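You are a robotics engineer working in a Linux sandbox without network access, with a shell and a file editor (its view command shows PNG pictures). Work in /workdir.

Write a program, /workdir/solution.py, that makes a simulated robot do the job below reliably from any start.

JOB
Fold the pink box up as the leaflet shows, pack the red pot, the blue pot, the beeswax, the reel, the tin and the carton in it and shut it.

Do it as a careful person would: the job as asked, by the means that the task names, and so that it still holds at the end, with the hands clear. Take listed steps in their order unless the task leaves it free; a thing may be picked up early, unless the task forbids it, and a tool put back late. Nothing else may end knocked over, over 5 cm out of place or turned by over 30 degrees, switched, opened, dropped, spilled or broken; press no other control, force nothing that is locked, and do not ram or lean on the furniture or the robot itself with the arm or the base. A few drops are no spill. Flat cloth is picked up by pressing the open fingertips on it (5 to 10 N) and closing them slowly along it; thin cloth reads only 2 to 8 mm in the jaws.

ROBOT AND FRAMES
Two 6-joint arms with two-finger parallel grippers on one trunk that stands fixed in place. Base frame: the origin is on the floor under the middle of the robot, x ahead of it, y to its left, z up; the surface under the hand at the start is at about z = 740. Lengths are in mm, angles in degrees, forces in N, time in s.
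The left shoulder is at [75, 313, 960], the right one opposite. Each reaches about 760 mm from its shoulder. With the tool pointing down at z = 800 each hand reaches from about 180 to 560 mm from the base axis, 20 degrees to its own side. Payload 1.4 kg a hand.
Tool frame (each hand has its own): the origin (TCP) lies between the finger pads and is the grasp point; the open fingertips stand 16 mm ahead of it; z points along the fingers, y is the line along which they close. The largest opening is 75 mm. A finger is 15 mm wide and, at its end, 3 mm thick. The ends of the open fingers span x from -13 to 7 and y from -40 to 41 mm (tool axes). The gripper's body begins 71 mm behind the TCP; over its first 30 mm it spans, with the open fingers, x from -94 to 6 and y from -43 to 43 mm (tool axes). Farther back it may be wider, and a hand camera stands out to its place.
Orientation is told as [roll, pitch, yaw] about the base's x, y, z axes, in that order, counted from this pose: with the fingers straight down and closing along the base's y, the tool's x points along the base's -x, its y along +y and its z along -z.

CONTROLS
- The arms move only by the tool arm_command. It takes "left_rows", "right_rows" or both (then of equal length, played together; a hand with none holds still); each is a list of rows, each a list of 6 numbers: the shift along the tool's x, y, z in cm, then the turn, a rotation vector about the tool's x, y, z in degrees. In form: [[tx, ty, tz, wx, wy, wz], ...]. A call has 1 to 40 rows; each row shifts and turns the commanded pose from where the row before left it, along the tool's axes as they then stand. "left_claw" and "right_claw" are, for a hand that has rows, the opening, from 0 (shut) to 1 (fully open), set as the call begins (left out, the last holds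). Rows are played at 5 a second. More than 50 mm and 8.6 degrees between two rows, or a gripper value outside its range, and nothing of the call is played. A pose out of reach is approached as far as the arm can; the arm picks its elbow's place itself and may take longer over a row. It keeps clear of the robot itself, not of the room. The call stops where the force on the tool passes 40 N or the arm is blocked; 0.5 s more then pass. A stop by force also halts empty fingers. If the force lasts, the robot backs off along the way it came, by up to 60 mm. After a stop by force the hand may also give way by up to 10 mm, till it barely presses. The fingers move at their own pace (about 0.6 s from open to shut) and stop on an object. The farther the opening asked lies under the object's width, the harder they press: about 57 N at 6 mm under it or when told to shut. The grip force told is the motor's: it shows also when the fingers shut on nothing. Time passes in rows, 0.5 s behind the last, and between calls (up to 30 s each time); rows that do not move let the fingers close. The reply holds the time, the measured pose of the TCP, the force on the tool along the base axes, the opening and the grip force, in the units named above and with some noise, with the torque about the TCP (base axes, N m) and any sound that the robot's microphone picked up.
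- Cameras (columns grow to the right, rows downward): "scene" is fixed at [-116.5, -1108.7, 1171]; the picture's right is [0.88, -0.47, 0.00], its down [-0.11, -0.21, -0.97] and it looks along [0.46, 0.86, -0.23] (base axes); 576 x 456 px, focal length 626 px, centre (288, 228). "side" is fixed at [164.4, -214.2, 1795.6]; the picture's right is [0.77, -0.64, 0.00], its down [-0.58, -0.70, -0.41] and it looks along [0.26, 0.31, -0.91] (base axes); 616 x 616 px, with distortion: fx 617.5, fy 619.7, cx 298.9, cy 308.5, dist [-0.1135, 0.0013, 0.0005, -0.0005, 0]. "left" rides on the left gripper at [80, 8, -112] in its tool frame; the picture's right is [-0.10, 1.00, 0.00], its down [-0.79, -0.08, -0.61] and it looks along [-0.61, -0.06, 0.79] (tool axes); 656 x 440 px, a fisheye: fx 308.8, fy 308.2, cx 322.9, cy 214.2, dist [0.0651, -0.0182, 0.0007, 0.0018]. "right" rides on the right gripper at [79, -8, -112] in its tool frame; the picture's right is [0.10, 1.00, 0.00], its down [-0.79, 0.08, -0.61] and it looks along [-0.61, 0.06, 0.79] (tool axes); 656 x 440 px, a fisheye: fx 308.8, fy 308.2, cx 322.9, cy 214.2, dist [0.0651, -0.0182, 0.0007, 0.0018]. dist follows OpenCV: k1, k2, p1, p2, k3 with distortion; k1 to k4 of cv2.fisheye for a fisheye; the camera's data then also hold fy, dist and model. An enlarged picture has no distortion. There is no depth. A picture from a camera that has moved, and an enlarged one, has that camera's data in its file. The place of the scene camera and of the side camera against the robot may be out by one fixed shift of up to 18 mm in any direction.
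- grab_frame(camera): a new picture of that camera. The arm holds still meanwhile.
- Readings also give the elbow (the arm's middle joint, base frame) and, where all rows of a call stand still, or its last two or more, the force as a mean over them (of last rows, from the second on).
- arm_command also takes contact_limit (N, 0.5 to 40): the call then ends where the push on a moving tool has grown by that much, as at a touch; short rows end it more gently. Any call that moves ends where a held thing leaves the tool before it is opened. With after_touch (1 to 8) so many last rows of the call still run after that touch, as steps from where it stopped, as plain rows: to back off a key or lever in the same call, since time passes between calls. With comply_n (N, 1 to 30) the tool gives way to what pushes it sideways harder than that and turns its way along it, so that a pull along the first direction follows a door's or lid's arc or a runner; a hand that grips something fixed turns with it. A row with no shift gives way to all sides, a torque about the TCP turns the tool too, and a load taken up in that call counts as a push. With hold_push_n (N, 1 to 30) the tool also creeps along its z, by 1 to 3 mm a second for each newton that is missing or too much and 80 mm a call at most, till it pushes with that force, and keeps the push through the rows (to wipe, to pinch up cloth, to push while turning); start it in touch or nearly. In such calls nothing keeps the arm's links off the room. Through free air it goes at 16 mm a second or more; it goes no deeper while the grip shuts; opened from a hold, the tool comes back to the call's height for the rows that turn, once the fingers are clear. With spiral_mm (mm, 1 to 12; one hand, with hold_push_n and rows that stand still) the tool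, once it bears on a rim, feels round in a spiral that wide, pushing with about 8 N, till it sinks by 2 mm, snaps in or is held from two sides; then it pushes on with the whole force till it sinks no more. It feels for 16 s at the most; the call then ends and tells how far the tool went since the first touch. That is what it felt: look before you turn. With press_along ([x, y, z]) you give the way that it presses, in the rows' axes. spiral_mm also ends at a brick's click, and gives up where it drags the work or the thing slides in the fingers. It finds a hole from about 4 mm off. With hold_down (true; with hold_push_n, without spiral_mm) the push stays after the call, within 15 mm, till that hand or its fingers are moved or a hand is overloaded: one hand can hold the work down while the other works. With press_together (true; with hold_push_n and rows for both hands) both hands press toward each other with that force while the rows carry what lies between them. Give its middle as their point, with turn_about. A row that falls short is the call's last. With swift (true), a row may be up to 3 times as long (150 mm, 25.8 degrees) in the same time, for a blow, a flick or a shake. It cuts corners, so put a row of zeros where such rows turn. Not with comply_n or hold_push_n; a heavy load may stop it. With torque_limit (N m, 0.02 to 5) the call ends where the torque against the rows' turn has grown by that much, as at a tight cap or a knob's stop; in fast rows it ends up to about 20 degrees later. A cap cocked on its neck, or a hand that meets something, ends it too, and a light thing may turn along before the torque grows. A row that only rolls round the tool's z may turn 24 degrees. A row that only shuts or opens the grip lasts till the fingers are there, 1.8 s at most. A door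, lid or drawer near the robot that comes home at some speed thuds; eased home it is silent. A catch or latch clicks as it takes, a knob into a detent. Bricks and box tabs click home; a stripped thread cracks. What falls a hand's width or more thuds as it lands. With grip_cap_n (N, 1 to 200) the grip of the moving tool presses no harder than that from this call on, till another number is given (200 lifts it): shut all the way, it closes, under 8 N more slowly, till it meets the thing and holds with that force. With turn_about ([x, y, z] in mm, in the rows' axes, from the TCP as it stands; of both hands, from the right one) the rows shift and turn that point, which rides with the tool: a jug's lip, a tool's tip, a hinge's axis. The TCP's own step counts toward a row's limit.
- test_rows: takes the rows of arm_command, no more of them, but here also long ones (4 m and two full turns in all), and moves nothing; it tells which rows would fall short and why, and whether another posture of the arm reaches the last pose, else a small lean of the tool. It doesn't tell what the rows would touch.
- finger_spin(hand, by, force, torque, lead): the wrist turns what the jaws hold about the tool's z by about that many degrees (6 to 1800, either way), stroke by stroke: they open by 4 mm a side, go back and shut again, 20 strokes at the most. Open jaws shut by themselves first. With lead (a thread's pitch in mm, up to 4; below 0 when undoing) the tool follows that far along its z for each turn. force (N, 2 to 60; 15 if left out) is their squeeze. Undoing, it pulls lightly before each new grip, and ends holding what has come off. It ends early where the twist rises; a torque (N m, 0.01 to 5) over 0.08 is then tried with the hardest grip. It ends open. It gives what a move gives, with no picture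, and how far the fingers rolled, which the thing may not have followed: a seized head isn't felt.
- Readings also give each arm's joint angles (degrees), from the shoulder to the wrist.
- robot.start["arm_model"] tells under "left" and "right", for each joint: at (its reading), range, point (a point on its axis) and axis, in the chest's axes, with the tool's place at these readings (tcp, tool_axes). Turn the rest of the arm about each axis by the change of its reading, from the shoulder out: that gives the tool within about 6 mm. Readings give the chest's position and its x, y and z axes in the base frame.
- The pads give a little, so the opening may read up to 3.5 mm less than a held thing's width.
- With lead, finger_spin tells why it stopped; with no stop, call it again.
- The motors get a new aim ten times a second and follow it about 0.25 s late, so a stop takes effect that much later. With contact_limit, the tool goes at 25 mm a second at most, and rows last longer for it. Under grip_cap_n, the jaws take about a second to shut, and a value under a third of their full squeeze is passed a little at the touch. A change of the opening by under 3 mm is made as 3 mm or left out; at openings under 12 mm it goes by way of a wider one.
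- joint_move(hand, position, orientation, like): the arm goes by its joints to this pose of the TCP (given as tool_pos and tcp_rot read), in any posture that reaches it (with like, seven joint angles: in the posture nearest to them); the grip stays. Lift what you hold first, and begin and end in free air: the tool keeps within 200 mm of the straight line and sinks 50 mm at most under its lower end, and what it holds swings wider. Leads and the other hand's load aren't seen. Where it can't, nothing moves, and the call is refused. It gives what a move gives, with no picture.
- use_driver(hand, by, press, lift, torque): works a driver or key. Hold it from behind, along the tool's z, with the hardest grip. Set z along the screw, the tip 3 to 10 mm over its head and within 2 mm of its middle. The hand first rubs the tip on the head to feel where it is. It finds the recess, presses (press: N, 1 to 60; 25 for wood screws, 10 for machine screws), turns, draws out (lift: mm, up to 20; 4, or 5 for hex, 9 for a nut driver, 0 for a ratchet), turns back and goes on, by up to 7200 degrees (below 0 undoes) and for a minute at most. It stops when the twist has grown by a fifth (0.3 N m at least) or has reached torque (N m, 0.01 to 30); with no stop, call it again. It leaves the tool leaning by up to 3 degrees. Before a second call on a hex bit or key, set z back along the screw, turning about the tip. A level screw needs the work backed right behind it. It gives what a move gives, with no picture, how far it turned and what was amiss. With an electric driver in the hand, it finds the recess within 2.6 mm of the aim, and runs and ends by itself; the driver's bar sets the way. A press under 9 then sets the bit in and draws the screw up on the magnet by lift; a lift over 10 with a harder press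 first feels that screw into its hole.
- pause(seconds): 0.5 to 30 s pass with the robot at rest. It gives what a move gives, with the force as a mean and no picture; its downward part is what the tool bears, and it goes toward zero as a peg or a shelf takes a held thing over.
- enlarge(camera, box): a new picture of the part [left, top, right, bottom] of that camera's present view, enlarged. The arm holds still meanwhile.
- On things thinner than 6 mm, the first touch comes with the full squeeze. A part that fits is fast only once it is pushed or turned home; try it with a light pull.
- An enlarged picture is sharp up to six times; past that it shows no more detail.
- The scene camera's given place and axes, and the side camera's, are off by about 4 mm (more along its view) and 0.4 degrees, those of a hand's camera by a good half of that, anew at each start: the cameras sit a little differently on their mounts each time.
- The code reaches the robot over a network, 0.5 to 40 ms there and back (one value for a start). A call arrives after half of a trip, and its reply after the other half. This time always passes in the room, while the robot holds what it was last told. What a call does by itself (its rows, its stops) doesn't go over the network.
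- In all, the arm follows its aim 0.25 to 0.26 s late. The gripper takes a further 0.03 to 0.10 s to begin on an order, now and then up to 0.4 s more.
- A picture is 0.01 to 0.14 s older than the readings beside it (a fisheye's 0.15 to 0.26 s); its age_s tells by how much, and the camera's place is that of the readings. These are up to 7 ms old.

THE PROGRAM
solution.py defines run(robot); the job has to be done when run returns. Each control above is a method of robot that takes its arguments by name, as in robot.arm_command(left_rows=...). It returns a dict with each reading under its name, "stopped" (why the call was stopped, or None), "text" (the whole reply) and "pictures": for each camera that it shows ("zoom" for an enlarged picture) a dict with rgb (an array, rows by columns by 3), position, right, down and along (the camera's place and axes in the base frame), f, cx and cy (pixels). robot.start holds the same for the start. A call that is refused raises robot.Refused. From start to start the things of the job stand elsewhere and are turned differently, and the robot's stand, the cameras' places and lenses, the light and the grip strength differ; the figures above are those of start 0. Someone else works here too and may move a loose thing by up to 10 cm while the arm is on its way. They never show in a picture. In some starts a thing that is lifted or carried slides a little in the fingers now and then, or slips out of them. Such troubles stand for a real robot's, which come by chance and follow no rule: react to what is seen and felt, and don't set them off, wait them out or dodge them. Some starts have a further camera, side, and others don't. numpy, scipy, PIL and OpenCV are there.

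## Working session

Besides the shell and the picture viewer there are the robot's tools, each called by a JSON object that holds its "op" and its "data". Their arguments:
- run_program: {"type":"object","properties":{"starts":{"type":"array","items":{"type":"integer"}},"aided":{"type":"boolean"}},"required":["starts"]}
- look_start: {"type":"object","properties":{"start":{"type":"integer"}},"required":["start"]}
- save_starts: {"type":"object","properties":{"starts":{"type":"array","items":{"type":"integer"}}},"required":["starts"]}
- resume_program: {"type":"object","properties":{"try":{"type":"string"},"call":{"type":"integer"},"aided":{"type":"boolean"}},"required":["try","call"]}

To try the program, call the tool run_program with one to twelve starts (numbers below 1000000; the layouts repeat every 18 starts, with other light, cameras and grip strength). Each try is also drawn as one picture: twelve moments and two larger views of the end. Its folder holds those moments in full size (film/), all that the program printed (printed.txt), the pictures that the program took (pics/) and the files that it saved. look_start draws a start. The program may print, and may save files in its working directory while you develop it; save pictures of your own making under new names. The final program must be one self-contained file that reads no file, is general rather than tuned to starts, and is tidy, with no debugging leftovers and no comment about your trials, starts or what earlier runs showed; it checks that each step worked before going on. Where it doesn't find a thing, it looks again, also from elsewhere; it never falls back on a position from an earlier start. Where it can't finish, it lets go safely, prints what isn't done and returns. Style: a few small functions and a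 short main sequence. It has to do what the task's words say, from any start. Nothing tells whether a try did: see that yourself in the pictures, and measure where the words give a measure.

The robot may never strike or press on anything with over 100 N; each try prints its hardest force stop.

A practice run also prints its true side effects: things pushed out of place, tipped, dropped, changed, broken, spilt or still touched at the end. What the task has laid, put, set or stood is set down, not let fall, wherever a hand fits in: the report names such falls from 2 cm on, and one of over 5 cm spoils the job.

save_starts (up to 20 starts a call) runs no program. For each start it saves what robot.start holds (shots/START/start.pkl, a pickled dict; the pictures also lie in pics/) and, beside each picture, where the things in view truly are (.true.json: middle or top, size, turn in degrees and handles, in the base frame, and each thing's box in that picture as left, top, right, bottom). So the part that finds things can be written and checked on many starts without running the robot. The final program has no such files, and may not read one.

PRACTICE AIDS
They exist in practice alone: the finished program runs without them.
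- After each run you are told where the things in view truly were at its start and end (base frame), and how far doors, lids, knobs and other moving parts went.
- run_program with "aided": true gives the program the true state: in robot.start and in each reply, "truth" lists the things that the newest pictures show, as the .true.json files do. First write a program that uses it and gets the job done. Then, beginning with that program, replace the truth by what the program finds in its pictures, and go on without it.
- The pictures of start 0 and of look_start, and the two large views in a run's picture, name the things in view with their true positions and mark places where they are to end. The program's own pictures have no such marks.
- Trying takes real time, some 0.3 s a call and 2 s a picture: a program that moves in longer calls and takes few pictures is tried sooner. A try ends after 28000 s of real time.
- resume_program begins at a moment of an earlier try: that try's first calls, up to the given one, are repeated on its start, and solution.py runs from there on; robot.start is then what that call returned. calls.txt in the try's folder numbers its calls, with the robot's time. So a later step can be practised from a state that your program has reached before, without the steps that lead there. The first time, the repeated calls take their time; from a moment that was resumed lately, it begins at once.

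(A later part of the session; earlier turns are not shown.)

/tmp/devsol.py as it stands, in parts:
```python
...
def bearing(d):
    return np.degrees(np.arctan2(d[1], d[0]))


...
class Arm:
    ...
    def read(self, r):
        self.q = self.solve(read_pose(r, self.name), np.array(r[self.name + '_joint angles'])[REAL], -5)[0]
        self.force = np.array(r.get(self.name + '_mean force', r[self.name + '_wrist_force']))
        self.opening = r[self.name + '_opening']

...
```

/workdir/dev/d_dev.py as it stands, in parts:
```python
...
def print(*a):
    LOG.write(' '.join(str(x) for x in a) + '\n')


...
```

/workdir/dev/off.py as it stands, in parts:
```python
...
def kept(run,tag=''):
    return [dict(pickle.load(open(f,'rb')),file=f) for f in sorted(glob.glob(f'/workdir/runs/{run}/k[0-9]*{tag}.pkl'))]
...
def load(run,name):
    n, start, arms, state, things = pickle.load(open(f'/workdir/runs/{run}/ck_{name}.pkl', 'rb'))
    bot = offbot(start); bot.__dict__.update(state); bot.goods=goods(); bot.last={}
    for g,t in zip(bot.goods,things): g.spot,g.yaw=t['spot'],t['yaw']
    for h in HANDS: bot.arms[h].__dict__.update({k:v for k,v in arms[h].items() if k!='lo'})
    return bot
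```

```bash
cd /workdir && cat dev/z_main.py dev/zz_final.py dev/off.py; ls runs | tail -20; tail -60 runs/136_start159/printed.txt
```

```text
# The job

def find_box(bot, shots=()):
    """Calibrate both arms on the flat blank and note where it lies."""
    for stances in (SIGHTS, SURVEYS[:2] + SIGHTS, SIGHTS):
        shots = list(shots)
        for stance in stances:
            shift = 0 if bot.box is None else np.clip(0.6 * apply(bot.box, [0, 70, 0])[1] - 15, -130, 130)
            stand(bot, stance, shift, left_claw=0, right_claw=0)
            shots += sight(bot)
        if min(sum(shot[0] == h for shot in shots) for h in HANDS) > 2:
            worst = calibrate(bot, bot.shots[:1] + [shots])
            print('calibrated', len(shots), round(worst, 1), bot.box[:2, 3], round(bearing(bot.box[:, 0]), 1), truth(bot.last)[0])
            if worst < 5:
                if truth(bot.last)[0]: bot.delta = bot.box @ inv(true_box(bot.last))
                bot.shots.append(shots)
                return
        shots = []
    raise Failed('the box is not to be seen')


def find_all(bot):
    """Find the blank, the things and the free table, and choose where to fold."""
    find_box(bot, sight(bot, bot.reply['pictures']) if bot.reply is bot.robot.start else [])
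    maps = [bare_table(bot, *view) for view in survey(bot, bot.goods)]
    bot.spots, bot.room = maps[0][0], np.max([room for _, room in maps], 0)
    way = np.sign(bot.box[0, 0])
    bot.back, bot.front = HANDS[::int(way)]
    bot.home = flat_pose(385, -40 * way, 90 - 90 * way)


def lay_out(bot):
    """Make room, and slide the blank to where both hands can work on it."""
    for _ in range(7):
        clear_table(bot)
        far, askew = gap(bot.box, bot.home)
        if far < 14 and askew < 4:
            return
        drag(bot, bot.home)
        find_box(bot)
    raise Failed('the box does not slide into reach')


def withdraw(bot):
    """Set down what is being carried, let go and take both hands away."""
    bot.held = None
    for h, arm in bot.arms.items():
        try:
            if h == bot.carrier:
                move(bot, h, pose((TABLE + 6 - apply(arm.now, TIP * UP)[2]) * UP) @ arm.now, step=10, hold=1)
            move(bot, h, arm.now, arm.opening + 12, hold=3, grip_cap_n=200)
            move(bot, h, pose(max(0, TABLE + 130 - arm.now[2, 3]) * UP) @ arm.now @ pose(-30 * UP), step=15)
            park(bot, h)
        except (Failed, bot.robot.Refused):
            print(f'The {h} hand is not parked.')


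STEPS = [('found', find_all), ('cleared', clear_table), ('laid', lay_out), ('sides', fold_sides), ('fears', lambda bot: fold_ears(bot, bot.front, 'fear')), ('bears', lambda bot: fold_ears(bot, bot.back, 'bear')),
         ('tray', fold_front), ('gathered', gather), ('open', raise_back), ('edges', fold_lid_edges),
         ('packed', lambda bot: [pack(bot, g) for g in bot.goods]), ('done', shut_lid)]


def run(robot):
    names = [n for n, _ in STEPS]
    if FROM:
        bot = resume(robot, *FROM)
    else:
        bot = Bot(Counted(robot))
    todo, setbacks = STEPS[names.index({'raised': 'bears', 'flap': 'open'}.get(FROM[1], FROM[1])) + 1 if FROM else 0:names.index(UPTO) + 1], 0
    while todo:
        try:
            todo[0][1](bot)
            checkpoint(bot, todo.pop(0)[0])
        except (Failed, robot.Refused) as e:
            print('FAILED', e)
            withdraw(bot)
            setbacks += 1
            if setbacks > 2 or len(todo) == 1:
                return
def steps(bot):
    """The job's steps in their order, each with the words that tell of it."""
    return [('finding the box and the things', lambda: find_all(bot)),
            ('laying the blank out', lambda: lay_out(bot)),
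            ('folding the side walls', lambda: fold_sides(bot)),
            ('turning the front ears in', lambda: fold_ears(bot, bot.front, 'fear')),
            ('turning the back ears in', lambda: fold_ears(bot, bot.back, 'bear')),
            ('locking the front wall', lambda: fold_front(bot)),
            ('bringing the things within reach', lambda: gather(bot)),
            ('folding the back wall up', lambda: raise_back(bot)),
            ('folding the wings and the flap', lambda: fold_lid_edges(bot)),
            *((f'packing the {good.name}', lambda good=good: pack(bot, good)) for good in bot.goods),
            ('shutting the lid', lambda: shut_lid(bot))]


def run(robot):
    """Take the steps in turn. One that fails is begun anew, but for the last, which may leave the box half shut."""
    bot = Bot(robot)
    todo, setbacks = steps(bot), 0
    while todo:
        try:
            todo[0][1]()
            todo.pop(0)
        except (Failed, robot.Refused, ValueError, IndexError, TypeError) as error:
            withdraw(bot)
            setbacks += 1
            if setbacks > 2 or len(todo) == 1:
                print(f'Stopped: {error}. Not done: ' + ', '.join(words for words, _ in todo) + '.')
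                return
    print('The box is folded, packed and shut.')
import pickle, json, sys, glob, builtins, os
os.chdir('/tmp')
exec(open('/tmp/devsol.py').read())
print = builtins.print
def start(n): return pickle.load(open(f'/workdir/shots/{n}/start.pkl','rb'))
def things(n):
    out={}
    for f in glob.glob(f'/workdir/shots/{n}/pics/*.true.json'):
        d=json.load(open(f))
        for t in (d if isinstance(d,list) else d.get('things',d)): out.setdefault(t['name'],t)
    return out
def kept(run,tag=''):
    return [dict(pickle.load(open(f,'rb')),file=f) for f in sorted(glob.glob(f'/workdir/runs/{run}/k[0-9]*{tag}.pkl'))]
def offbot(s):
    class R: start=s
    return Bot(R)
def hand_points(w=0):
    P=[]
    for s in (1,-1):
        for x,t,z in ((5.5,1.7,16),(-5.5,1.7,16),(6,5,0),(-15,5,0),(6,6.5,-10),(-26,6.5,-10),(6,15,-34),(-48,15,-34),(6,24,-52),(-94,10,-55)):
            P.append((x,s*(w/2+t),z))
        P+=[(x,s*43,z) for x in (8,-94,-45) for z in (-71,-88)]
    P+=[(-44+29*np.cos(a),29*np.sin(a),z) for a in np.arange(8)*np.pi/4 for z in (-110,-150,-195)]
    P+=[(88+a,b,-118+c) for a in (-16,16) for b in (-22,22) for c in (-16,16)]
    return np.array(P,float)
def body(arm,q,w=0):
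    """points with radii"""
    T,p,x=arm.chain(q)
    H=apply(T,hand_points(w))
    S=[(p[2]+t*(p[3]-p[2]),32) for t in np.linspace(0,1,7)]+[(p[4],35),(p[3],38)]
    return np.vstack([np.c_[H,np.zeros(len(H))],[[*a,r] for a,r in S]])
def plate_gap(S):
    d=np.c_[S[:,0]-170, np.abs(S[:,1])-425, np.maximum(S[:,2]-885,0*S[:,2]-1e3)]
    out=np.linalg.norm(np.maximum(d,0),axis=1)+np.minimum(d.max(1),0)
    return (out-S[:,3]).min()
def load(run,name):
    n, start, arms, state, things = pickle.load(open(f'/workdir/runs/{run}/ck_{name}.pkl', 'rb'))
    bot = offbot(start); bot.__dict__.update(state); bot.goods=goods(); bot.last={}
    for g,t in zip(bot.goods,things): g.spot,g.yaw=t['spot'],t['yaw']
    for h in HANDS: bot.arms[h].__dict__.update({k:v for k,v in arms[h].items() if k!='lo'})
    return bot
129_start145
130_start145
131_start145
132_start145
133_start145
134_start145
135_start145
136_start145
136_start146
136_start151
136_start152
136_start153
136_start154
136_start155
136_start156
136_start157
136_start158
136_start159
136_start160
137_start153
```

```bash
cd /workdir && ls runs/136_start159 | head -30; ./lg.sh 136_start159 | tail -80; cat lg.sh
```

```text
calls.txt
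ck_bears.pkl
ck_cleared.pkl
ck_fears.pkl
ck_found.pkl
ck_laid.pkl
ck_raised.pkl
ck_sides.pkl
ck_tray.pkl
film
film.png
k001_cal.pkl
k002_cal.pkl
k003_cal.pkl
k004_cal.pkl
k005_cal.pkl
k006_cal.pkl
k007_cal.pkl
k008_cal.pkl
k009_cal.pkl
k010_cal.pkl
k011_cal.pkl
k012_cal.pkl
k013_survey.pkl
k014_survey.pkl
k015_survey.pkl
k016_survey.pkl
k017_survey.pkl
k018_survey.pkl
k019_survey.pkl
   stop:  [('right hand out of reach, approached as far as the arm can', "row 2 (row 2: the arm would meet the robot's body; short by 4.0 mm and 4.0 degrees)")]
   carton -0.00 [202.6  -24.66] 0 was [ 236.6  -154.16] (array([ 226.7, -168.5,  750. ]), -43.0, 0)
   stop:  [('right hand out of reach, approached as far as the arm can', "row 1 (row 1: the arm would meet the robot's body; short by 2.0 mm and 4.0 degrees)")]
   stop:  [('right hand out of reach, approached as far as the arm can', "row 1 (row 1: the arm would meet the robot's body; short by 3.0 mm and 5.0 degrees)")]
   carton -0.00 [219.1  -24.66] 0 was [ 236.6  -154.16] (array([ 226.7, -168.5,  750. ]), -43.0, 0)
   stop:  [('right hand out of reach, approached as far as the arm can', "row 1 (row 1: the arm would meet the robot's body; short by 31.0 mm and 4.0 degrees)")]
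   stop:  [('right hand out of reach, approached as far as the arm can', "row 1 (row 1: the arm would meet the robot's body; short by 29.0 mm and 4.0 degrees)")]
   carton -0.00 [220.6  -24.66] 0 was [ 236.6  -154.16] (array([ 226.7, -168.5,  750. ]), -43.0, 0)
   stop:  [('right hand out of reach, approached as far as the arm can', "row 1 (row 1: the arm would meet the robot's body; short by 26.0 mm and 5.0 degrees)")]
   anchor left 259.7 20.4 False
   stop:  [('right hand out of reach, approached as far as the arm can', "row 1 (row 1: the arm would meet the robot's body; short by 23.0 mm and 7.0 degrees)")]
   anchor left 73.0 19.8 False
   stop:  [('right hand out of reach, approached as far as the arm can', "row 1 (row 1: the arm would meet the robot's body; short by 29.0 mm and 6.0 degrees)")]
   anchor left 117.2 28.0 False
   stop:  [('right hand out of reach, approached as far as the arm can', "row 1 (row 1: the arm would meet the robot's body; short by 30.0 mm and 5.0 degrees)")]
   anchor left 165.8 28.5 False
   carton 0.56 [ 227.5 -165. ] 138 was [ 236.6  -154.16] (array([ 226.7, -168.5,  750. ]), -43.0, 0)
   carton 0.47 [ 230. -165.] 126 was [ 236.6  -154.16] (array([ 226.7, -168.5,  750. ]), -43.0, 0)
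   stop:  [('right hand out of reach, approached as far as the arm can', "row 1 (row 1: the arm would meet the robot's body; short by 18.0 mm and 5.0 degrees)")]
   stop:  [('right hand out of reach, approached as far as the arm can', "row 1 (row 1: the arm would meet the robot's body; short by 19.0 mm and 6.0 degrees)")]
   look failed 78 0.1
   stop:  [('right hand out of reach, approached as far as the arm can', "row 1 (row 1: the arm would meet the robot's body; short by 24.0 mm and 6.0 degrees)")]
   stop:  [('right hand out of reach, approached as far as the arm can', "row 1 (row 1: the arm would meet the robot's body; short by 26.0 mm and 6.0 degrees)")]
   look failed 79 0.1
FAILED the box does not look as it should
   stop:  [('right hand out of reach, approached as far as the arm can', "row 1 (row 1: the arm would meet the robot's body; short by 16.0 mm and 1.0 degrees)")]
   stop:  [('right hand out of reach, approached as far as the arm can', "row 1 (row 1: the arm would meet the robot's body; short by 23.0 mm and 6.0 degrees)")]
   stop:  [('right hand out of reach, approached as far as the arm can', "row 1 (row 1: the arm would meet the robot's body; short by 23.0 mm and 6.0 degrees)")]
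   stop:  [('right hand out of reach, approached as far as the arm can', "row 1 (row 1: the arm would meet the robot's body; short by 7.0 mm and 4.0 degrees)")]
   stop:  [('right hand out of reach, approached as far as the arm can', "row 1 (row 1: the arm would meet the robot's body; short by 8.0 mm and 3.0 degrees)")]
   carton -0.00 [259.5 -35.5] 0 was [ 227.5 -165. ] (array([ 226.7, -168.5,  750. ]), -43.0, 0)
   stop:  [('right hand out of reach, approached as far as the arm can', "row 1 (row 1: the arm would meet the robot's body; short by 2.0 mm and 7.0 degrees)")]
   stop:  [('right hand out of reach, approached as far as the arm can', "row 1 (row 1: the arm would meet the robot's body; short by 2.0 mm and 7.0 degrees)")]
   carton -0.00 [259.5 -35.5] 0 was [ 227.5 -165. ] (array([ 226.7, -168.5,  750. ]), -43.0, 0)
   stop:  [('right hand out of reach, approached as far as the arm can', "row 1 (row 1: the arm would meet the robot's body; short by 27.0 mm and 6.0 degrees)")]
   anchor left 259.2 20.5 False
   stop:  [('right hand out of reach, approached as far as the arm can', "row 1 (row 1: the arm would meet the robot's body; short by 23.0 mm and 7.0 degrees)")]
   anchor left 72.7 19.6 False
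   stop:  [('right hand out of reach, approached as far as the arm can', "row 1 (row 1: the arm would meet the robot's body; short by 29.0 mm and 7.0 degrees)")]
   anchor left 118.0 28.3 False
   stop:  [('right hand out of reach, approached as far as the arm can', "row 1 (row 1: the arm would meet the robot's body; short by 35.0 mm and 5.0 degrees)")]
   anchor left 161.5 28.0 False
   carton 0.56 [ 227.5 -165. ] 138 was [ 227.5 -165. ] (array([ 226.7, -168.5,  750. ]), -43.0, 0)
   carton 0.52 [ 227.5 -165. ] 132 was [ 227.5 -165. ] (array([ 226.7, -168.5,  750. ]), -43.0, 0)
   stop:  [('right hand out of reach, approached as far as the arm can', "row 1 (row 1: the arm would meet the robot's body; short by 20.0 mm and 6.0 degrees)")]
   stop:  [('right hand out of reach, approached as far as the arm can', "row 1 (row 1: the arm would meet the robot's body; short by 21.0 mm and 6.0 degrees)")]
   look failed 90 0.099
   stop:  [('right hand out of reach, approached as far as the arm can', "row 1 (row 1: the arm would meet the robot's body; short by 24.0 mm and 6.0 degrees)")]
   stop:  [('right hand out of reach, approached as far as the arm can', "row 1 (row 1: the arm would meet the robot's body; short by 24.0 mm and 6.0 degrees)")]
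   look failed 91 0.099
FAILED the box does not look as it should
   stop:  [('right hand out of reach, approached as far as the arm can', "row 1 (row 1: the arm would meet the robot's body; short by 19.0 mm and 1.0 degrees)")]
   stop:  [('right hand out of reach, approached as far as the arm can', "row 1 (row 1: the arm would meet the robot's body; short by 23.0 mm and 6.0 degrees)")]
   stop:  [('right hand out of reach, approached as far as the arm can', "row 1 (row 1: the arm would meet the robot's body; short by 24.0 mm and 6.0 degrees)")]
   stop:  [('right hand out of reach, approached as far as the arm can', "row 1 (row 1: the arm would meet the robot's body; short by 8.0 mm and 3.0 degrees)")]
   stop:  [('right hand out of reach, approached as far as the arm can', "row 1 (row 1: the arm would meet the robot's body; short by 15.0 mm and 5.0 degrees)")]
   carton -0.00 [262.5 -35.5] 0 was [ 227.5 -165. ] (array([ 226.7, -168.5,  750. ]), -43.0, 0)
   stop:  [('right hand out of reach, approached as far as the arm can', "row 1 (row 1: the arm would meet the robot's body; short by 1.0 mm and 6.0 degrees)")]
   stop:  [('right hand out of reach, approached as far as the arm can', "row 1 (row 1: the arm would meet the robot's body; short by 1.0 mm and 6.0 degrees)")]
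   carton -0.00 [262.5 -35.5] 0 was [ 227.5 -165. ] (array([ 226.7, -168.5,  750. ]), -43.0, 0)
   stop:  [('right hand out of reach, approached as far as the arm can', "row 1 (row 1: the arm would meet the robot's body; short by 27.0 mm and 6.0 degrees)")]
   anchor left 257.0 20.5 False
   stop:  [('right hand out of reach, approached as far as the arm can', "row 1 (row 1: the arm would meet the robot's body; short by 20.0 mm and 6.0 degrees)")]
   anchor left 73.7 20.2 False
   stop:  [('right hand out of reach, approached as far as the arm can', "row 1 (row 1: the arm would meet the robot's body; short by 28.0 mm and 7.0 degrees)")]
   anchor left 118.5 28.2 False
   stop:  [('right hand out of reach, approached as far as the arm can', "row 1 (row 1: the arm would meet the robot's body; short by 35.0 mm and 6.0 degrees)")]
   anchor left 163.9 28.2 False
   carton 0.56 [ 227.5 -165. ] 138 was [ 227.5 -165. ] (array([ 226.7, -168.5,  750. ]), -43.0, 0)
   carton 0.50 [ 230. -165.] 120 was [ 227.5 -165. ] (array([ 226.7, -168.5,  750. ]), -43.0, 0)
   stop:  [('right hand out of reach, approached as far as the arm can', "row 1 (row 1: the arm would meet the robot's body; short by 20.0 mm and 6.0 degrees)")]
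   stop:  [('right hand out of reach, approached as far as the arm can', "row 1 (row 1: the arm would meet the robot's body; short by 20.0 mm and 6.0 degrees)")]
   look failed 102 0.104
   stop:  [('right hand out of reach, approached as far as the arm can', "row 1 (row 1: the arm would meet the robot's body; short by 25.0 mm and 6.0 degrees)")]
   stop:  [('right hand out of reach, approached as far as the arm can', "row 1 (row 1: the arm would meet the robot's body; short by 24.0 mm and 6.0 degrees)")]
   look failed 103 0.105
FAILED the box does not look as it should
   stop:  [('right hand out of reach, approached as far as the arm can', "row 1 (row 1: the arm would meet the robot's body; short by 19.0 mm and 1.0 degrees)")]
   stop:  [('right hand out of reach, approached as far as the arm can', "row 1 (row 1: the arm would meet the robot's body; short by 24.0 mm and 7.0 degrees)")]
   stop:  [('right hand out of reach, approached as far as the arm can', "row 1 (row 1: the arm would meet the robot's body; short by 24.0 mm and 7.0 degrees)")]
#!/bin/bash
cut -c1-200 runs/$1*/log.txt | sed 's/fear[+-]=[89][0-9.]* //g; s/\[3[0-9]*, -*[0-9]*, 74., -*[0-9]*\]//; s/ e([-0-9,]*)//'
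```

```bash
cd /workdir && ./lg.sh 136_start159 | awk '/== *tray|tray/{f=1} f' | head -70; grep -n "would meet" -l runs/*/log.txt | wc -l; for f in runs/1[0-3]*/log.txt; do c=$(grep -c "would meet" $f); [ $c -gt 0 ] && echo $f $c; done
```

```text
CHECKPOINT tray 351 t=699
   red pot 0.96 [587.  -13.5] 0 was [585. -20.] (array([586.5, -13.5, 751. ]), 144.0, 0)
took red pot right -152 32 r (202,26,6) d(1,0,1) F(4,2,-1) o36.4 g24 |  side+=89.2
down True r (-2,-136,4) d(-3,-1,-2) F(1,-0,-3) o36.4 g24 |  
   look 53 t=727 wrong=0.024 (387,-35,-0) (395,-34,741,-1,0) 
   blue pot 0.85 [623.5 239.5] 0 was [620. 245.] (array([621.4, 242.7, 751. ]), -16.0, 0)
took blue pot left 174 25 l (240,275,4) d(2,-0,-1) F(4,-1,-1) o36.4 g24 |  
down True l (-75,-164,7) d(-4,-1,2) F(1,-3,-2) o36.4 g24 |  
   look 55 t=766 wrong=0.024 (387,-35,-0) (395,-34,741,-1,0) 
   beeswax 0.86 [ 644.  -195.5] 0 was [ 637.5 -197.5] (array([ 645.9, -192.1,  749. ]), 149.0, 0)
took beeswax right -170 32 r (262,-157,5) d(1,1,0) F(4,1,-1) o34.3 g24 |  
down True r (60,-172,4) d(-2,1,-2) F(-0,0,-2) o34.3 g24 |  
   look 57 t=794 wrong=0.024 (387,-35,-0) (395,-34,741,-1,0) 
   reel 0.87 [712.5 371. ] 0 was [707.5 375. ] (array([707.3, 374.5, 750. ]), -98.0, 0)
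took reel left -173 39 l (328,409,6) d(1,1,0) F(2,0,-1) o44.7 g24 |  
down True l (120,-127,7) d(-2,-1,1) F(1,-0,-2) o44.7 g24 |  
   look 59 t=832 wrong=0.025 (387,-35,-0) (395,-34,741,-1,0) 
   carton 0.63 [599.  80.] 96 was [600.  75.] (array([600.7,  81.6, 750. ]), 93.0, 0)
   look 61 t=860 wrong=0.023 (387,-35,-0) (395,-34,741,-1,0) 
   carton 0.64 [608.5  77.5] 96 was [599.  80.] (array([600.7,  81.6, 750. ]), 93.0, 0)
   look 63 t=888 wrong=0.023 (387,-35,-0) (395,-34,741,-1,0) 
   carton 0.62 [603.  78.] 96 was [608.5  77.5] (array([600.7,  81.6, 750. ]), 93.0, 0)
took carton left 186 32 l (219,114,6) d(1,-1,0) F(4,-2,-1) o48.6 g24 |  
down True l (-125,-102,7) d(-2,2,1) F(1,-1,-2) o48.6 g24 |  
   look 65 t=934 wrong=0.025 (387,-35,-0) (395,-34,741,-1,0) 
   carton 0.62 [ 258.3  -136.48] 144 was [ 263.8  -133.98] (array([ 265.4, -133.2,  750. ]), -35.0, 0)
   stop:  [('right hand out of reach, approached as far as the arm can', "row 13 (row 13: the arm would meet the robot's body; short by 3.0 mm and 5.0 degrees)")]
   stop:  [('right hand out of reach, approached as far as the arm can', "row 12 (row 12: the arm would meet the robot's body; short by 14.0 mm and 1.0 degrees)")]
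drawn r (-103,-83,17) d(0,0,0) F(-1,-1,-4) o0.0 g39 |  
   stop:  [('right hand out of reach, approached as far as the arm can', "row 16 (row 16: the arm would meet the robot's body; short by 5.0 mm and 6.0 degrees)")]
   stop:  [('right hand out of reach, approached as far as the arm can', "row 2 (row 2: the arm would meet the robot's body; short by 4.0 mm and 4.0 degrees)")]
   carton -0.00 [202.6  -24.66] 0 was [ 236.6  -154.16] (array([ 226.7, -168.5,  750. ]), -43.0, 0)
   stop:  [('right hand out of reach, approached as far as the arm can', "row 1 (row 1: the arm would meet the robot's body; short by 2.0 mm and 4.0 degrees)")]
   stop:  [('right hand out of reach, approached as far as the arm can', "row 1 (row 1: the arm would meet the robot's body; short by 3.0 mm and 5.0 degrees)")]
   carton -0.00 [219.1  -24.66] 0 was [ 236.6  -154.16] (array([ 226.7, -168.5,  750. ]), -43.0, 0)
   stop:  [('right hand out of reach, approached as far as the arm can', "row 1 (row 1: the arm would meet the robot's body; short by 31.0 mm and 4.0 degrees)")]
   stop:  [('right hand out of reach, approached as far as the arm can', "row 1 (row 1: the arm would meet the robot's body; short by 29.0 mm and 4.0 degrees)")]
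   carton -0.00 [220.6  -24.66] 0 was [ 236.6  -154.16] (array([ 226.7, -168.5,  750. ]), -43.0, 0)
   stop:  [('right hand out of reach, approached as far as the arm can', "row 1 (row 1: the arm would meet the robot's body; short by 26.0 mm and 5.0 degrees)")]
   anchor left 259.7 20.4 False
   stop:  [('right hand out of reach, approached as far as the arm can', "row 1 (row 1: the arm would meet the robot's body; short by 23.0 mm and 7.0 degrees)")]
   anchor left 73.0 19.8 False
   stop:  [('right hand out of reach, approached as far as the arm can', "row 1 (row 1: the arm would meet the robot's body; short by 29.0 mm and 6.0 degrees)")]
   anchor left 117.2 28.0 False
   stop:  [('right hand out of reach, approached as far as the arm can', "row 1 (row 1: the arm would meet the robot's body; short by 30.0 mm and 5.0 degrees)")]
   anchor left 165.8 28.5 False
   carton 0.56 [ 227.5 -165. ] 138 was [ 236.6  -154.16] (array([ 226.7, -168.5,  750. ]), -43.0, 0)
   carton 0.47 [ 230. -165.] 126 was [ 236.6  -154.16] (array([ 226.7, -168.5,  750. ]), -43.0, 0)
   stop:  [('right hand out of reach, approached as far as the arm can', "row 1 (row 1: the arm would meet the robot's body; short by 18.0 mm and 5.0 degrees)")]
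   stop:  [('right hand out of reach, approached as far as the arm can', "row 1 (row 1: the arm would meet the robot's body; short by 19.0 mm and 6.0 degrees)")]
   look failed 78 0.1
   stop:  [('right hand out of reach, approached as far as the arm can', "row 1 (row 1: the arm would meet the robot's body; short by 24.0 mm and 6.0 degrees)")]
   stop:  [('right hand out of reach, approached as far as the arm can', "row 1 (row 1: the arm would meet the robot's body; short by 26.0 mm and 6.0 degrees)")]
   look failed 79 0.1
FAILED the box does not look as it should
   stop:  [('right hand out of reach, approached as far as the arm can', "row 1 (row 1: the arm would meet the robot's body; short by 16.0 mm and 1.0 degrees)")]
   stop:  [('right hand out of reach, approached as far as the arm can', "row 1 (row 1: the arm would meet the robot's body; short by 23.0 mm and 6.0 degrees)")]
   stop:  [('right hand out of reach, approached as far as the arm can', "row 1 (row 1: the arm would meet the robot's body; short by 23.0 mm and 6.0 degrees)")]
   stop:  [('right hand out of reach, approached as far as the arm can', "row 1 (row 1: the arm would meet the robot's body; short by 7.0 mm and 4.0 degrees)")]
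   stop:  [('right hand out of reach, approached as far as the arm can', "row 1 (row 1: the arm would meet the robot's body; short by 8.0 mm and 3.0 degrees)")]
   carton -0.00 [259.5 -35.5] 0 was [ 227.5 -165. ] (array([ 226.7, -168.5,  750. ]), -43.0, 0)
   stop:  [('right hand out of reach, approached as far as the arm can', "row 1 (row 1: the arm would meet the robot's body; short by 2.0 mm and 7.0 degrees)")]
   stop:  [('right hand out of reach, approached as far as the arm can', "row 1 (row 1: the arm would meet the robot's body; short by 2.0 mm and 7.0 degrees)")]
   carton -0.00 [259.5 -35.5] 0 was [ 227.5 -165. ] (array([ 226.7, -168.5,  750. ]), -43.0, 0)
   stop:  [('right hand out of reach, approached as far as the arm can', "row 1 (row 1: the arm would meet the robot's body; short by 27.0 mm and 6.0 degrees)")]
   anchor left 259.2 20.5 False
   stop:  [('right hand out of reach, approached as far as the arm can', "row 1 (row 1: the arm would meet the robot's body; short by 23.0 mm and 7.0 degrees)")]
   anchor left 72.7 19.6 False
   stop:  [('right hand out of reach, approached as far as the arm can', "row 1 (row 1: the arm would meet the robot's body; short by 29.0 mm and 7.0 degrees)")]
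   anchor left 118.0 28.3 False
31
runs/117_start105/log.txt 2
runs/130_start145/log.txt 1
runs/131_start145/log.txt 1
runs/132_start145/log.txt 1
runs/133_start145/log.txt 2
runs/134_start145/log.txt 1
runs/136_start155/log.txt 1
runs/136_start159/log.txt 50
runs/136_start160/log.txt 2
```

```bash
cd /workdir && sed -n 345,420p runs/136_start159/calls.txt | cut -c1-260; cat dev/c4_goods.py dev/d2_look.py
```

```text
345 684.7 s arm_command
346 685.5 s joint_move
347 686.5 s pause
348 686.6 s grab_frame
349 691.0 s arm_command
350 695.0 s arm_command
351 698.6 s arm_command
352 704.4 s arm_command
353 705.4 s pause
354 705.5 s grab_frame
355 706.7 s arm_command
356 708.6 s arm_command
357 711.2 s arm_command
358 712.8 s arm_command
359 716.4 s arm_command
360 719.4 s arm_command
361 720.7 s arm_command
362 722.5 s arm_command
363 725.9 s arm_command
364 726.9 s pause
365 727.0 s grab_frame
366 732.0 s arm_command
367 735.0 s arm_command
368 736.0 s pause
369 736.1 s grab_frame
370 737.3 s arm_command
371 739.3 s arm_command
372 742.0 s arm_command
373 743.6 s arm_command
374 749.3 s arm_command
375 752.3 s arm_command
376 753.4 s arm_command
377 755.2 s arm_command
378 760.8 s arm_command
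379 765.0 s arm_command
380 766.0 s pause
381 766.1 s grab_frame
382 771.6 s arm_command
383 772.6 s pause
384 772.6 s grab_frame
385 773.9 s arm_command
386 775.8 s arm_command
387 778.4 s arm_command
388 780.0 s arm_command
389 783.2 s arm_command
390 786.2 s arm_command
391 787.5 s arm_command
392 789.3 s arm_command
393 793.1 s arm_command
394 794.1 s pause
395 794.1 s grab_frame
396 798.6 s arm_command
397 802.0 s arm_command
398 803.0 s pause
399 803.1 s grab_frame
400 804.3 s arm_command
401 806.3 s arm_command
402 809.0 s arm_command
403 810.6 s arm_command
404 816.2 s arm_command
405 819.2 s arm_command
406 820.3 s arm_command
407 822.1 s arm_command
408 827.3 s arm_command
409 831.5 s arm_command
410 832.5 s pause
411 832.6 s grab_frame
412 845.2 s arm_command
413 849.2 s arm_command
414 850.2 s pause
415 850.2 s grab_frame
416 854.4 s arm_command
417 858.6 s arm_command
418 859.6 s pause
419 859.7 s grab_frame
420 874.5 s arm_command


# The things to pack, and how they are found in a picture

class Good:
    """A thing to pack: half its length and width, its height, its colour, its place in the box and where it lies."""

    def __init__(self, name, half, height, colour, place):
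        self.name, self.half, self.height, self.colour, self.place = name, np.array(half, float), height, colour, place
        self.round, self.spot, self.yaw, self.veer = half[0] == half[1], None, 0.0, 0

    def beyond(self, d, yaw):
        """How far the offsets d from its middle lie outside its footprint."""
        if self.round:
            return np.linalg.norm(d, axis=-1) - self.half[0]
        return (np.abs(d @ rotv([0, 0, yaw])[:2, :2]) - self.half).max(-1)

    def hull(self, margin=0.0):
        """Points round its top and its foot."""
        rim = np.array([heading(a)[:2] for a in range(0, 360, 20)])
        rim *= self.half + margin if self.round else 1 / np.abs(rim / (self.half + margin)).max(1)[:, None]
        return np.array([(*p, TABLE + z) for p in self.spot + rim @ rotv([0, 0, self.yaw])[:2, :2].T for z in (9 - margin, self.height + margin)])


def goods():
    return [Good('red pot', (19, 19), 22, (0.84, -0.41, -0.43), (32, 52)),
            Good('blue pot', (19, 19), 22, (-0.36, -0.11, 0.47), (-30, 52)),
            Good('beeswax', (18.7, 18.7), 18, (0.38, 0.1, -0.48), (-32, 11)),
            Good('reel', (23, 23), 20, (0.03, -0.25, 0.22), (24, 9)),
            Good('tin', (17.5, 17.5), 19, None, (37, -32)),
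            Good('carton', (25, 17), 21, (-0.11, 0.32, -0.21), (-24, -28))]


def chroma(rgb):
    mean = rgb.mean(-1, keepdims=True)
    return (rgb - mean) / (mean + 12)


def tint(rgb, colour):
    """How much of this colour each pixel has, from 0 to 1."""
    c, k = chroma(rgb), np.array(colour, np.float32)
    along = c @ k / (k @ k)
    across = np.linalg.norm(c - along[..., None] * k, axis=-1) / np.linalg.norm(k)
    return np.clip(2.2 * (along - across) - 0.6, 0, 1)


def mean_over(image, weights):
    return cv2.filter2D(image, -1, (weights / np.abs(weights).sum()).astype(np.float32), borderType=cv2.BORDER_CONSTANT)


def rim_score(rgb, d, cell, radii):
    """How well the picture's edges run along circles of these radii."""
    r = np.linalg.norm(d, axis=2)
    slope = np.gradient(cv2.GaussianBlur(np.log(rgb.mean(2) + 10), (0, 0), 1.2 / cell), cell)
    slope, out = slope[0] + 1j * slope[1], (d[..., 0] + 1j * d[..., 1]) / (r + 1e-9)
    line, rims = slope**2 / (np.abs(slope)**2 + 0.006**2), np.any([np.abs(r - radius) < 1.3 for radius in radii], 0)
    return mean_over(line.real, rims * (out**2).real) + mean_over(line.imag, rims * (out**2).imag)


def tin_score(top, foot, d, cell):
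    """The tin has no colour, a pale label and round edges."""
    r, light = np.linalg.norm(d, axis=2), np.log(top.mean(2) + 10)
    other = np.max([tint(top, goods()[3].colour), pink(top), np.linalg.norm(chroma(top), axis=2) > 0.45, top.max(2) < 62], 0).astype(np.float32)
    dull = np.clip(mean_over(light, np.abs(r - 21) < 7) - mean_over(light, np.abs(r - 8.5) < 3), -0.06, 0.3)
    return 0.6 * rim_score(top, d, cell, (12.7, 17.5)) + 0.2 * rim_score(foot, d, cell, [17.5]) - 2 * dull - 4 * mean_over(other, r < 18)


def slant(C, X):
    """How much further the camera is from these points than above them."""
    return np.linalg.norm(X - C[:3, 3], axis=-1) / (C[2, 3] - X[..., 2])


def likeness(good, pic, C, centre, half, cell, floor):
    """Places round centre, how much the picture looks like the thing standing at each, and its turn there."""
    n = int(39 / cell)
    (X, top), (_, foot) = (overhead(pic, C, centre, half + n * cell, cell, floor + z) for z in (good.height, 2))
    d = cell * (np.indices((2 * n + 1, 2 * n + 1)).transpose(1, 2, 0) - n)
    r, yaws = np.linalg.norm(d, axis=2), np.arange(0, 180, 180 if good.round else 6)
    if good.name == 'tin':
        scores = [tin_score(top, foot, d, cell)]
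    elif good.name == 'reel':
        scores = [mean_over(tint(top, good.colour), r < 12) - 1.6 * mean_over(tint(top, good.colour), np.abs(r - 18) < 4)]
    else:
        face = tint(top, good.colour)
        solid = np.minimum(face, tint(foot, good.colour))
        face, label = (face, 0.4 * mean_over(face, r < 11)) if good.round else ((face + solid) / 2, 0.2)
        scores = [mean_over(face, np.abs(out + 2.7) < 2.3) - mean_over(solid, np.abs(out - 3.5) < 2.5) - label for out in (good.beyond(d, a) for a in yaws)]
    sure = (slant(C, X) < 2.2) & (np.hypot(X[..., 0], np.abs(X[..., 1]) - 300) < 815)
    return [a[n:-n, n:-n] for a in (X, np.max(scores, 0) * sure, yaws[np.argmax(scores, 0)])]


def spot_good(bot, good, views, centre, half, cell, floor=0.0):
    """Note where the views show the thing, trusting the steeper ones more; False if they don't.

    A search of a small patch asks for less, so that it finds a thing that is partly hidden or lies on its edge.
    """
    finds, least = [], 0.6 if good.colour is None else 0.38 if half > 200 else 0.22
    for pic, C in views:
        X, score, yaw = likeness(good, pic, C, centre, half, cell, TABLE + floor)
        for g in bot.goods:
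            if g is not good and g.spot is not None and good.name == 'tin':
                score[np.linalg.norm(X[..., :2] - g.spot, axis=2) < 22] = 0
        i = np.unravel_index(score.argmax(), score.shape)
        print(f'   {good.name} {score[i]:.2f}', X[i][:2], yaw[i], 'was', good.spot, true_spot(bot, good)) if len(views) == 1 or score[i] > 0.38 else 0
        if score[i] > least:
            finds.append((score[i] - 0.25 * slant(C, X[i]), X[i][:2], float(yaw[i])))
    if finds:
        _, good.spot, good.yaw = max(finds, key=lambda find: find[0])
    return bool(finds)


def bare_table(bot, pic, C, cell=4):
    """Places on the table, and how much room round each is free of all but the things to pack."""
    X, rgb = overhead(pic, C, (450, 0), 460, cell)
    slope = np.hypot(*np.gradient(cv2.GaussianBlur(np.log(rgb.mean(2) + 10), (0, 0), 0.8), cell))
    bare = (slope < 0.008) & (rgb.mean(2) > 70) & (np.linalg.norm(chroma(rgb), axis=2) < 0.3)
    for g in bot.goods:
        if g.spot is not None:
            bare |= np.linalg.norm(X[..., :2] - g.spot - 0.04 * (g.spot - C[:2, 3]), axis=2) < g.half[0] + 20
    return X[::3, ::3, :2].reshape(-1, 2), cell * cv2.distanceTransform(bare.astype(np.uint8), cv2.DIST_L2, 5)[::3, ::3].ravel()


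def true_spot(bot, good):
    for t in bot.last.get('truth', []):
        if t['name'] == good.name and hasattr(bot, 'delta'):
            return apply(bot.delta, t['centre']).round(1), t['yaw'], t.get('tilt')


def told(bot, names, wrong):
    b, a = truth(bot.last)[0], dict(bot.robot.seen)
    if 'top' in a and 'inner' in a:
        a['roll'] = a['top'] + a['inner']
    print('   look', keep.n, f"t={bot.reply['time_s']:.0f} wrong={wrong:.3f}", rnd([*bot.box[:2, 3], bearing(bot.box[:, 0])]), b and rnd(b), ' '.join(f'{n}={bot.angles[n]:.1f}/{a.get(n, np.nan):.0f}' for n in names))
```

```bash
cd /workdir && cat dev/d_dev.py; cat > /tmp/t1.py <<'E'
exec(open('/workdir/dev/off.py').read())
bot=load('136_start159','tray')
print(bot.front,bot.back,bot.box[:3,3],bearing(bot.box[:,0]))
for k in kept('136_start159')[62:75]:
    print(k['file'][-16:],{a:(np.round(b,1) if isinstance(b,np.ndarray) and b.size<8 else '') for a,b in k.items() if a in('q','h')}, k.get('h'))
E
python3 /tmp/t1.py; grep -h "would meet" runs/117_start105/log.txt runs/136_start155/log.txt runs/136_start160/log.txt -B2 -A2 | cut -c1-220
```

```text
import pickle, sys
np.set_printoptions(suppress=True, precision=2, linewidth=170)
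LOG = open('log.txt', 'w', buffering=1)
SHORT = {'left side': 'side-', 'right side': 'side+', 'left front ear': 'fear-', 'right front ear': 'fear+', 'left back ear': 'bear-', 'right back ear': 'bear+',
         'left lid wing': 'wing-', 'right lid wing': 'wing+', 'front wall': 'front', 'wall top': 'top', 'inner wall': 'inner', 'back wall': 'back', 'lid': 'lid', 'lid flap': 'flap'}


def print(*a):
    LOG.write(' '.join(str(x) for x in a) + '\n')


def truth(r):
    t = {x['name']: x for x in r.get('truth', [])}
    b = t.get('pink box')
    return (b and (*b['centre'], b['yaw'], b['tilt'])), {SHORT[k[9:]]: v['now'] for k, v in t.items() if k[9:] in SHORT}


def true_box(r):
    b = truth(r)[0]
    return flat_pose(b[0], b[1], b[3])


def tip_pose(p, yaw, lean=(0, 0), at=(0, 0, TIP)):
    """lean: where the fingers point, as degrees toward +x and +y."""
    R = rotv([lean[1], -lean[0], 0]) @ rpy(0, 0, yaw)
    return pose(np.asarray(p, float) - R @ at, R)


def rnd(x):
    return '(' + ','.join(f'{v:.0f}' for v in x) + ')'


def report(bot, tag, B, hands=HANDS):
    s = f'{tag}'
    for h in hands:
        a = bot.arms[h]
        n, g = apply(inv(B) @ a.now, [0, 0, TIP]), apply(inv(B) @ a.goal, [0, 0, TIP])
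        s += f' {h[0]} {rnd(n)} d{rnd(n - g)} e{rnd(B[:3, :3].T @ vec(a.now[:3, :3] @ a.goal[:3, :3].T) * 10)} F{rnd(-B[:3, :3].T @ a.force)} o{a.opening:.1f} g{bot.reply[h + "_grip_force"]:.0f}'
    b, ang = truth(bot.reply)
    old, bot.told = getattr(bot, 'told', {}), {**getattr(bot, 'told', {}), **ang}
    print(s, '|', b and [round(b[i]) for i in (0, 1, 2, 3)], ' '.join(f'{k}={v:.1f}' for k, v in sorted(ang.items()) if abs(v - old.get(k, 0)) > 1.5 or k in getattr(bot, 'watch', ())), *heard(bot))


def heard(bot):
    return [l for l in bot.reply["text"].splitlines() if "hear" in l or "click" in l]


def full(bot):
    a = truth(snap(bot, bot.box, 'scene', 45, (-65, -60, 35)))[1]
    a.update(truth(snap(bot, bot.box, 'side', 45, (65, -60, 35)))[1])
    print('      ', ' '.join(f'{k}={v:.1f}' for k, v in sorted(a.items()) if abs(v) > .5))


def snap(bot, B, cam='side', w=170, at=(0, 0, 20)):
    p = bot.robot.start['pictures'].get(cam) or bot.cams[cam]
    c = apply(inv(cam_pose(p)) @ B, at)
    q, r = project(p, c), w / c[2] * p['f']
    H, W = p['rgb'].shape[:2]
    return bot.robot.enlarge(camera=cam, box=[int(max(0, q[0] - r)), int(max(0, q[1] - r)), int(min(W, q[0] + r)), int(min(H, q[1] + r))])


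def keep(bot, tag, h, pic, **more):
    arm = bot.arms[h]
    keep.n = getattr(keep, 'n', 0) + 1
    pickle.dump(dict(tag=tag, h=h, pic=pic, q=arm.q, C=arm.now @ arm.mount, opening=arm.opening, box=bot.box, angles=dict(getattr(bot, 'angles', {})),
                     truth=bot.last.get('truth') if hasattr(bot, 'last') else None, **more), open(f'k{keep.n:03d}_{tag}.pkl', 'wb'))


class Counted:
    def __init__(self, robot, n=0, start=None):
        self.seen = {}
        self.r, self.n, self.start, self.Refused = robot, n, start or robot.start, robot.Refused

    def __getattr__(self, k):
        def call(**kw):
            self.n += 1
            r = getattr(self.r, k)(**kw)
            self.seen.update(truth(r)[1])
            return r
        return call


def checkpoint(bot, name):
    state = {k: v for k, v in bot.__dict__.items() if k not in ('robot', 'arms', 'fit', 'goods', 'last')}
    pickle.dump((bot.robot.n, bot.robot.start, {h: a.__dict__ for h, a in bot.arms.items()}, state, [g.__dict__ for g in bot.goods]), open(f'ck_{name}.pkl', 'wb'))
    print('CHECKPOINT', name, bot.robot.n, f"t={bot.reply['time_s']:.0f}")


def resume(robot, run, name):
    import glob
    n, start, arms, state, things = pickle.load(open(sorted(glob.glob(f'/workdir/runs/{run}*/ck_{name}.pkl'), key=len)[0], 'rb'))
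    bot = Bot(Counted(robot, n, start))
    bot.__dict__.update(state)
    bot.goods = goods()
    for g, t in zip(bot.goods, things):
        g.spot, g.yaw = t['spot'], t['yaw']
    for h in HANDS:
        bot.arms[h].__dict__.update({k: v for k, v in arms[h].items() if k != 'lo'})
    return bot
right left [388.57 -36.07 740.  ] -0.6203749808766353
59/k063_look.pkl {'h': '', 'q': array([ 34.7,  32.1,  92.7,  45. ,  74.2, -53.2])} right
59/k064_item.pkl {'h': '', 'q': array([ 26.1,  55.2,  48.9,  44.4, 106.2,  24.1])} left
59/k065_look.pkl {'h': '', 'q': array([ 34.5,  32.1,  93. ,  44.4,  74. , -53.1])} right
59/k066_item.pkl {'h': '', 'q': array([ 36.7, -36.3, 163. ,   6.8,  87.2,  -0.9])} right
59/k067_item.pkl {'h': '', 'q': array([ 37.9, -48.4, 165.8,  18.5,  88.1,  -4.8])} right
59/k068_item.pkl {'h': '', 'q': array([ 37.8, -44.7, 164.4,  19.3,  88. ,  -4.6])} right
59/k069_item.pkl {'h': '', 'q': array([ 37.9, -44.8, 164.4,  19.3,  88. ,  -4.6])} right
/k070_survey.pkl {'h': '', 'q': array([21.5, 11.4, 88.3, 56.4, 97.4, 15.8])} left
/k071_survey.pkl {'h': '', 'q': array([ 37.8, -43.9, 163.9,  19.7,  88.1,  -4.5])} right
/k072_survey.pkl {'h': '', 'q': array([17.7, 13.6, 83.2, 80.1, 90.6, 13.7])} left
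/k073_survey.pkl {'h': '', 'q': array([ 37.8, -43.9, 163.9,  19.7,  88.1,  -4.5])} right
/k074_survey.pkl {'h': '', 'q': array([  0.6,   3.5, 104.8,  39.1,  90.7,   6.7])} left
/k075_survey.pkl {'h': '', 'q': array([ 37.6, -44. , 163.9,  19.7,  88. ,  -4.6])} right
   blue pot 0.85 [ 309.73 -188.8 ] 0 was [ 310.73 -186.3 ] (array([ 311. , -184.6,  751. ]), -72.0, 0)
blue pot 46 80 -157.6140559696112
   stop:  [('right hand out of reach, approached as far as the arm can', "row 8 (row 8: the arm would meet the robot's body; short by 9.0 mm and 5.0 degrees)")]
LIES blue pot [ 300. -290.] -157.6140559696112
   anchor right 3.5 1.7 True
   stop:  [('right hand out of reach, approached as far as the arm can', "row 9 (row 9: the arm would meet the robot's body; short by 3.0 mm and 4.0 degrees)")]
   anchor right 2.4 1.7 False
   red pot 0.84 [ 378.4 -174.2] 0 was [ 385.4 -173.2] (array([ 385. , -173.1,  751. ]), 138.0, 0)
--
open r (-5,-75,9) d(-5,-1,-5) e(-8,7,-2) F(2,2,1) o30.4 g0 | [381, -37, 741, -2] 
led r (-5,-73,54) d(-5,1,-1) e(-6,4,3) F(0,-0,-0) o60.5 g0 | [381, -37, 741, -2] 
   stop:  [('right hand out of reach, approached as far as the arm can', 'row 14 (row 14: the arm would meet the other arm; short by 4.0 mm and 0.0 degrees)')]
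seated r (-6,-71,49) d(0,0,0) e(0,0,0) F(-0,1,-20) o60.1 g0 | [381, -37, 741, -2] inner=89.8 top=89.3
   anchor right 52.2 7.3 True
--
open l (3,-77,9) d(2,-3,-5) e(-4,-7,4) F(-1,1,0) o30.2 g0 | [392, 34, 741, 179] 
led l (2,-76,54) d(2,-2,-1) e(-4,-2,-0) F(0,-0,-1) o60.2 g0 | [392, 34, 741, 179] 
   stop:  [('left hand out of reach, approached as far as the arm can', 'row 11 (row 11: the arm would meet the other arm; short by 4.0 mm and 1.0 degrees)')]
seated l (3,-73,49) d(0,0,0) e(0,0,0) F(-0,1,-18) o60.0 g0 | [392, 34, 741, 179] inner=92.0 top=87.1
   anchor left 43.5 5.8 True
--
rolled 13 r (16,298,5) d(2,3,-2) e(-0,-10,-3) F(-1,-2,-22) o39.1 g13 | [396, 27, 770, 178] flap=18.0
rolled 25 r (16,297,10) d(2,3,-1) e(6,-11,-5) F(0,-1,-21) o36.3 g16 | [396, 27, 769, 178] flap=31.0
   stop:  [('right hand out of reach, approached as far as the arm can', 'row 6 (row 6: the arm would meet the other arm; short by 4.0 mm and 2.0 degrees)')]
rolled 38 r (16,294,12) d(0,0,0) e(0,0,0) F(-0,-1,-21) o36.3 g15 | [396, 27, 769, 178] flap=40.6
   stop: stopped in row 2 (right hand): the force on the tool passed its limit  []
```

```bash
cd /workdir && cat > /tmp/t2.py <<'E'
exec(open('/workdir/dev/off.py').read())
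import glob
Q=[]
for d in sorted(glob.glob('/workdir/runs/1[0-3]*')):
    for f in sorted(glob.glob(d+'/k*_item.pkl')):
        k=pickle.load(open(f,'rb')); Q.append((k['q'][2],k['q'].round(),k['h'],f[14:],k['name']))
Q.sort(key=lambda x:-x[0])
print(len(Q))
for q in Q[:40]: print(*q[1:])
bot=load('136_start159','tray')
a=bot.arms['right']; print(a.lo,a.hi)
E
python3 /tmp/t2.py; grep -n "" runs/136_start159/calls.txt | sed -n 440,470p
```

```text
376
[ 38. -48. 166.  18.  88.  -5.] right 136_start159/k067_item.pkl carton
[ 38. -45. 164.  19.  88.  -5.] right 136_start159/k068_item.pkl carton
[ 38. -45. 164.  19.  88.  -5.] right 136_start159/k069_item.pkl carton
[ 37. -48. 164.  20.  88.  -4.] right 136_start159/k092_item.pkl carton
[ 37. -48. 164.  20.  88.  -4.] right 136_start159/k093_item.pkl carton
[ 38. -45. 164.  20.  88.  -4.] right 136_start159/k081_item.pkl carton
[ 38. -45. 164.  20.  88.  -4.] right 136_start159/k080_item.pkl carton
[ 37. -36. 163.   7.  87.  -1.] right 136_start159/k066_item.pkl carton
[ 20.  -9. 149.  -7.  89.   0.] right 117_start105/k013_item.pkl red pot
[ -0.  -8. 144.  25.  46. -62.] right 117_start105/k007_item.pkl blue pot
[ -5. -13. 139.  41. 112.  51.] right 136_start157/k098_item.pkl tin
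[  3. -13. 139.  46.  67. -68.] right 123_start145/k083_item.pkl reel
[  3. -13. 138.  47.  66. -68.] right 136_start145/k081_item.pkl reel
[ 15. -10. 138.  34.  74. -33.] right 114_start116/k092_item.pkl tin
[ 11. -11. 138.  31.  76. -36.] right 114_start118/k085_item.pkl reel
[ 16. -10. 137.  34.  74. -33.] right 136_start152/k090_item.pkl tin
[ 12. -10. 137.  30.  76. -36.] right 136_start154/k079_item.pkl reel
[ 20.  -8. 137.  31.  74. -36.] right 136_start146/k081_item.pkl blue pot
[ 15. -10. 137.  30.  73. -31.] right 136_start151/k084_item.pkl reel
[ 15.  -9. 136.  30.  72. -36.] right 136_start153/k074_item.pkl blue pot
[ 16.  -8. 136.  32.  75. -33.] right 114_start123/k085_item.pkl blue pot
[ 19.  -9. 136.  29.  77. -33.] left 136_start160/k079_item.pkl beeswax
[ 11.  -8. 136.  32.  77. -31.] right 114_start126/k086_item.pkl blue pot
[ 22.  -7. 135.  32.  76. -31.] right 136_start145/k077_item.pkl blue pot
[ 11.  -9. 135.  45. 113.  70.] right 118_start105/k025_item.pkl blue pot
[ 18.  -8. 135.  32.  75. -33.] right 113_start105/k018_item.pkl blue pot
[ 23.  -7. 135.  32.  76. -31.] right 123_start145/k079_item.pkl blue pot
[ 13.  -8. 134.  44. 113.  69.] right 118_start105/k022_item.pkl blue pot
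[  5.  -7. 134.  30. 102.  35.] right 114_start115/k090_item.pkl carton
[ 11.  -7. 134.  37. 110.  48.] right 114_start118/k087_item.pkl tin
[  4.  -6. 134.  29. 102.  34.] right 136_start151/k088_item.pkl carton
[ 12.   7. 133.  -4.  74. -15.] right 117_start105/k019_item.pkl reel
[  8.  -6. 133.  38.  71. -49.] right 114_start126/k088_item.pkl blue pot
[ 11.  -6. 133.  35.  67. -54.] right 114_start117/k078_item.pkl blue pot
[ 14.  -5. 133.  32.  75. -33.] right 118_start105/k016_item.pkl red pot
[ 12.  -5. 131.  52. 114.  89.] right 136_start155/k027_item.pkl tin
[ 12.  -5. 131.  53. 115.  90.] right 114_start119/k025_item.pkl tin
[  5.  -2. 130.  34.  75. -32.] right 114_start125/k081_item.pkl reel
[  5.  -0. 129.  27.  89.  -3.] right 136_start146/k087_item.pkl reel
[ -3.  -1. 129.  27.  92.   2.] right 114_start126/k094_item.pkl tin
[-148.  -88.   16.  -88.    2. -118.] [173. 118. 175.  88. 178. 118.]
440:440 928.9 s arm_command
441:441 933.1 s arm_command
442:442 934.1 s pause
443:443 934.2 s grab_frame
444:444 941.0 s arm_command
445:445 942.1 s pause
446:446 942.1 s grab_frame
447:447 945.6 s arm_command
448:448 948.6 s arm_command
449:449 952.4 s arm_command
450:450 953.1 s joint_move
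451:451 954.1 s arm_command
452:452 954.9 s joint_move
453:453 955.9 s pause
454:454 955.9 s grab_frame
455:455 957.0 s arm_command
456:456 957.7 s joint_move
457:457 958.5 s arm_command
458:458 959.2 s joint_move
459:459 960.3 s pause
460:460 960.3 s grab_frame
461:461 961.4 s arm_command
462:462 962.1 s joint_move
463:463 962.9 s arm_command
464:464 963.6 s joint_move
465:465 964.7 s pause
466:466 964.7 s grab_frame
467:467 966.2 s arm_command
468:468 967.4 s joint_move
469:469 968.2 s joint_move
470:470 969.2 s pause
```

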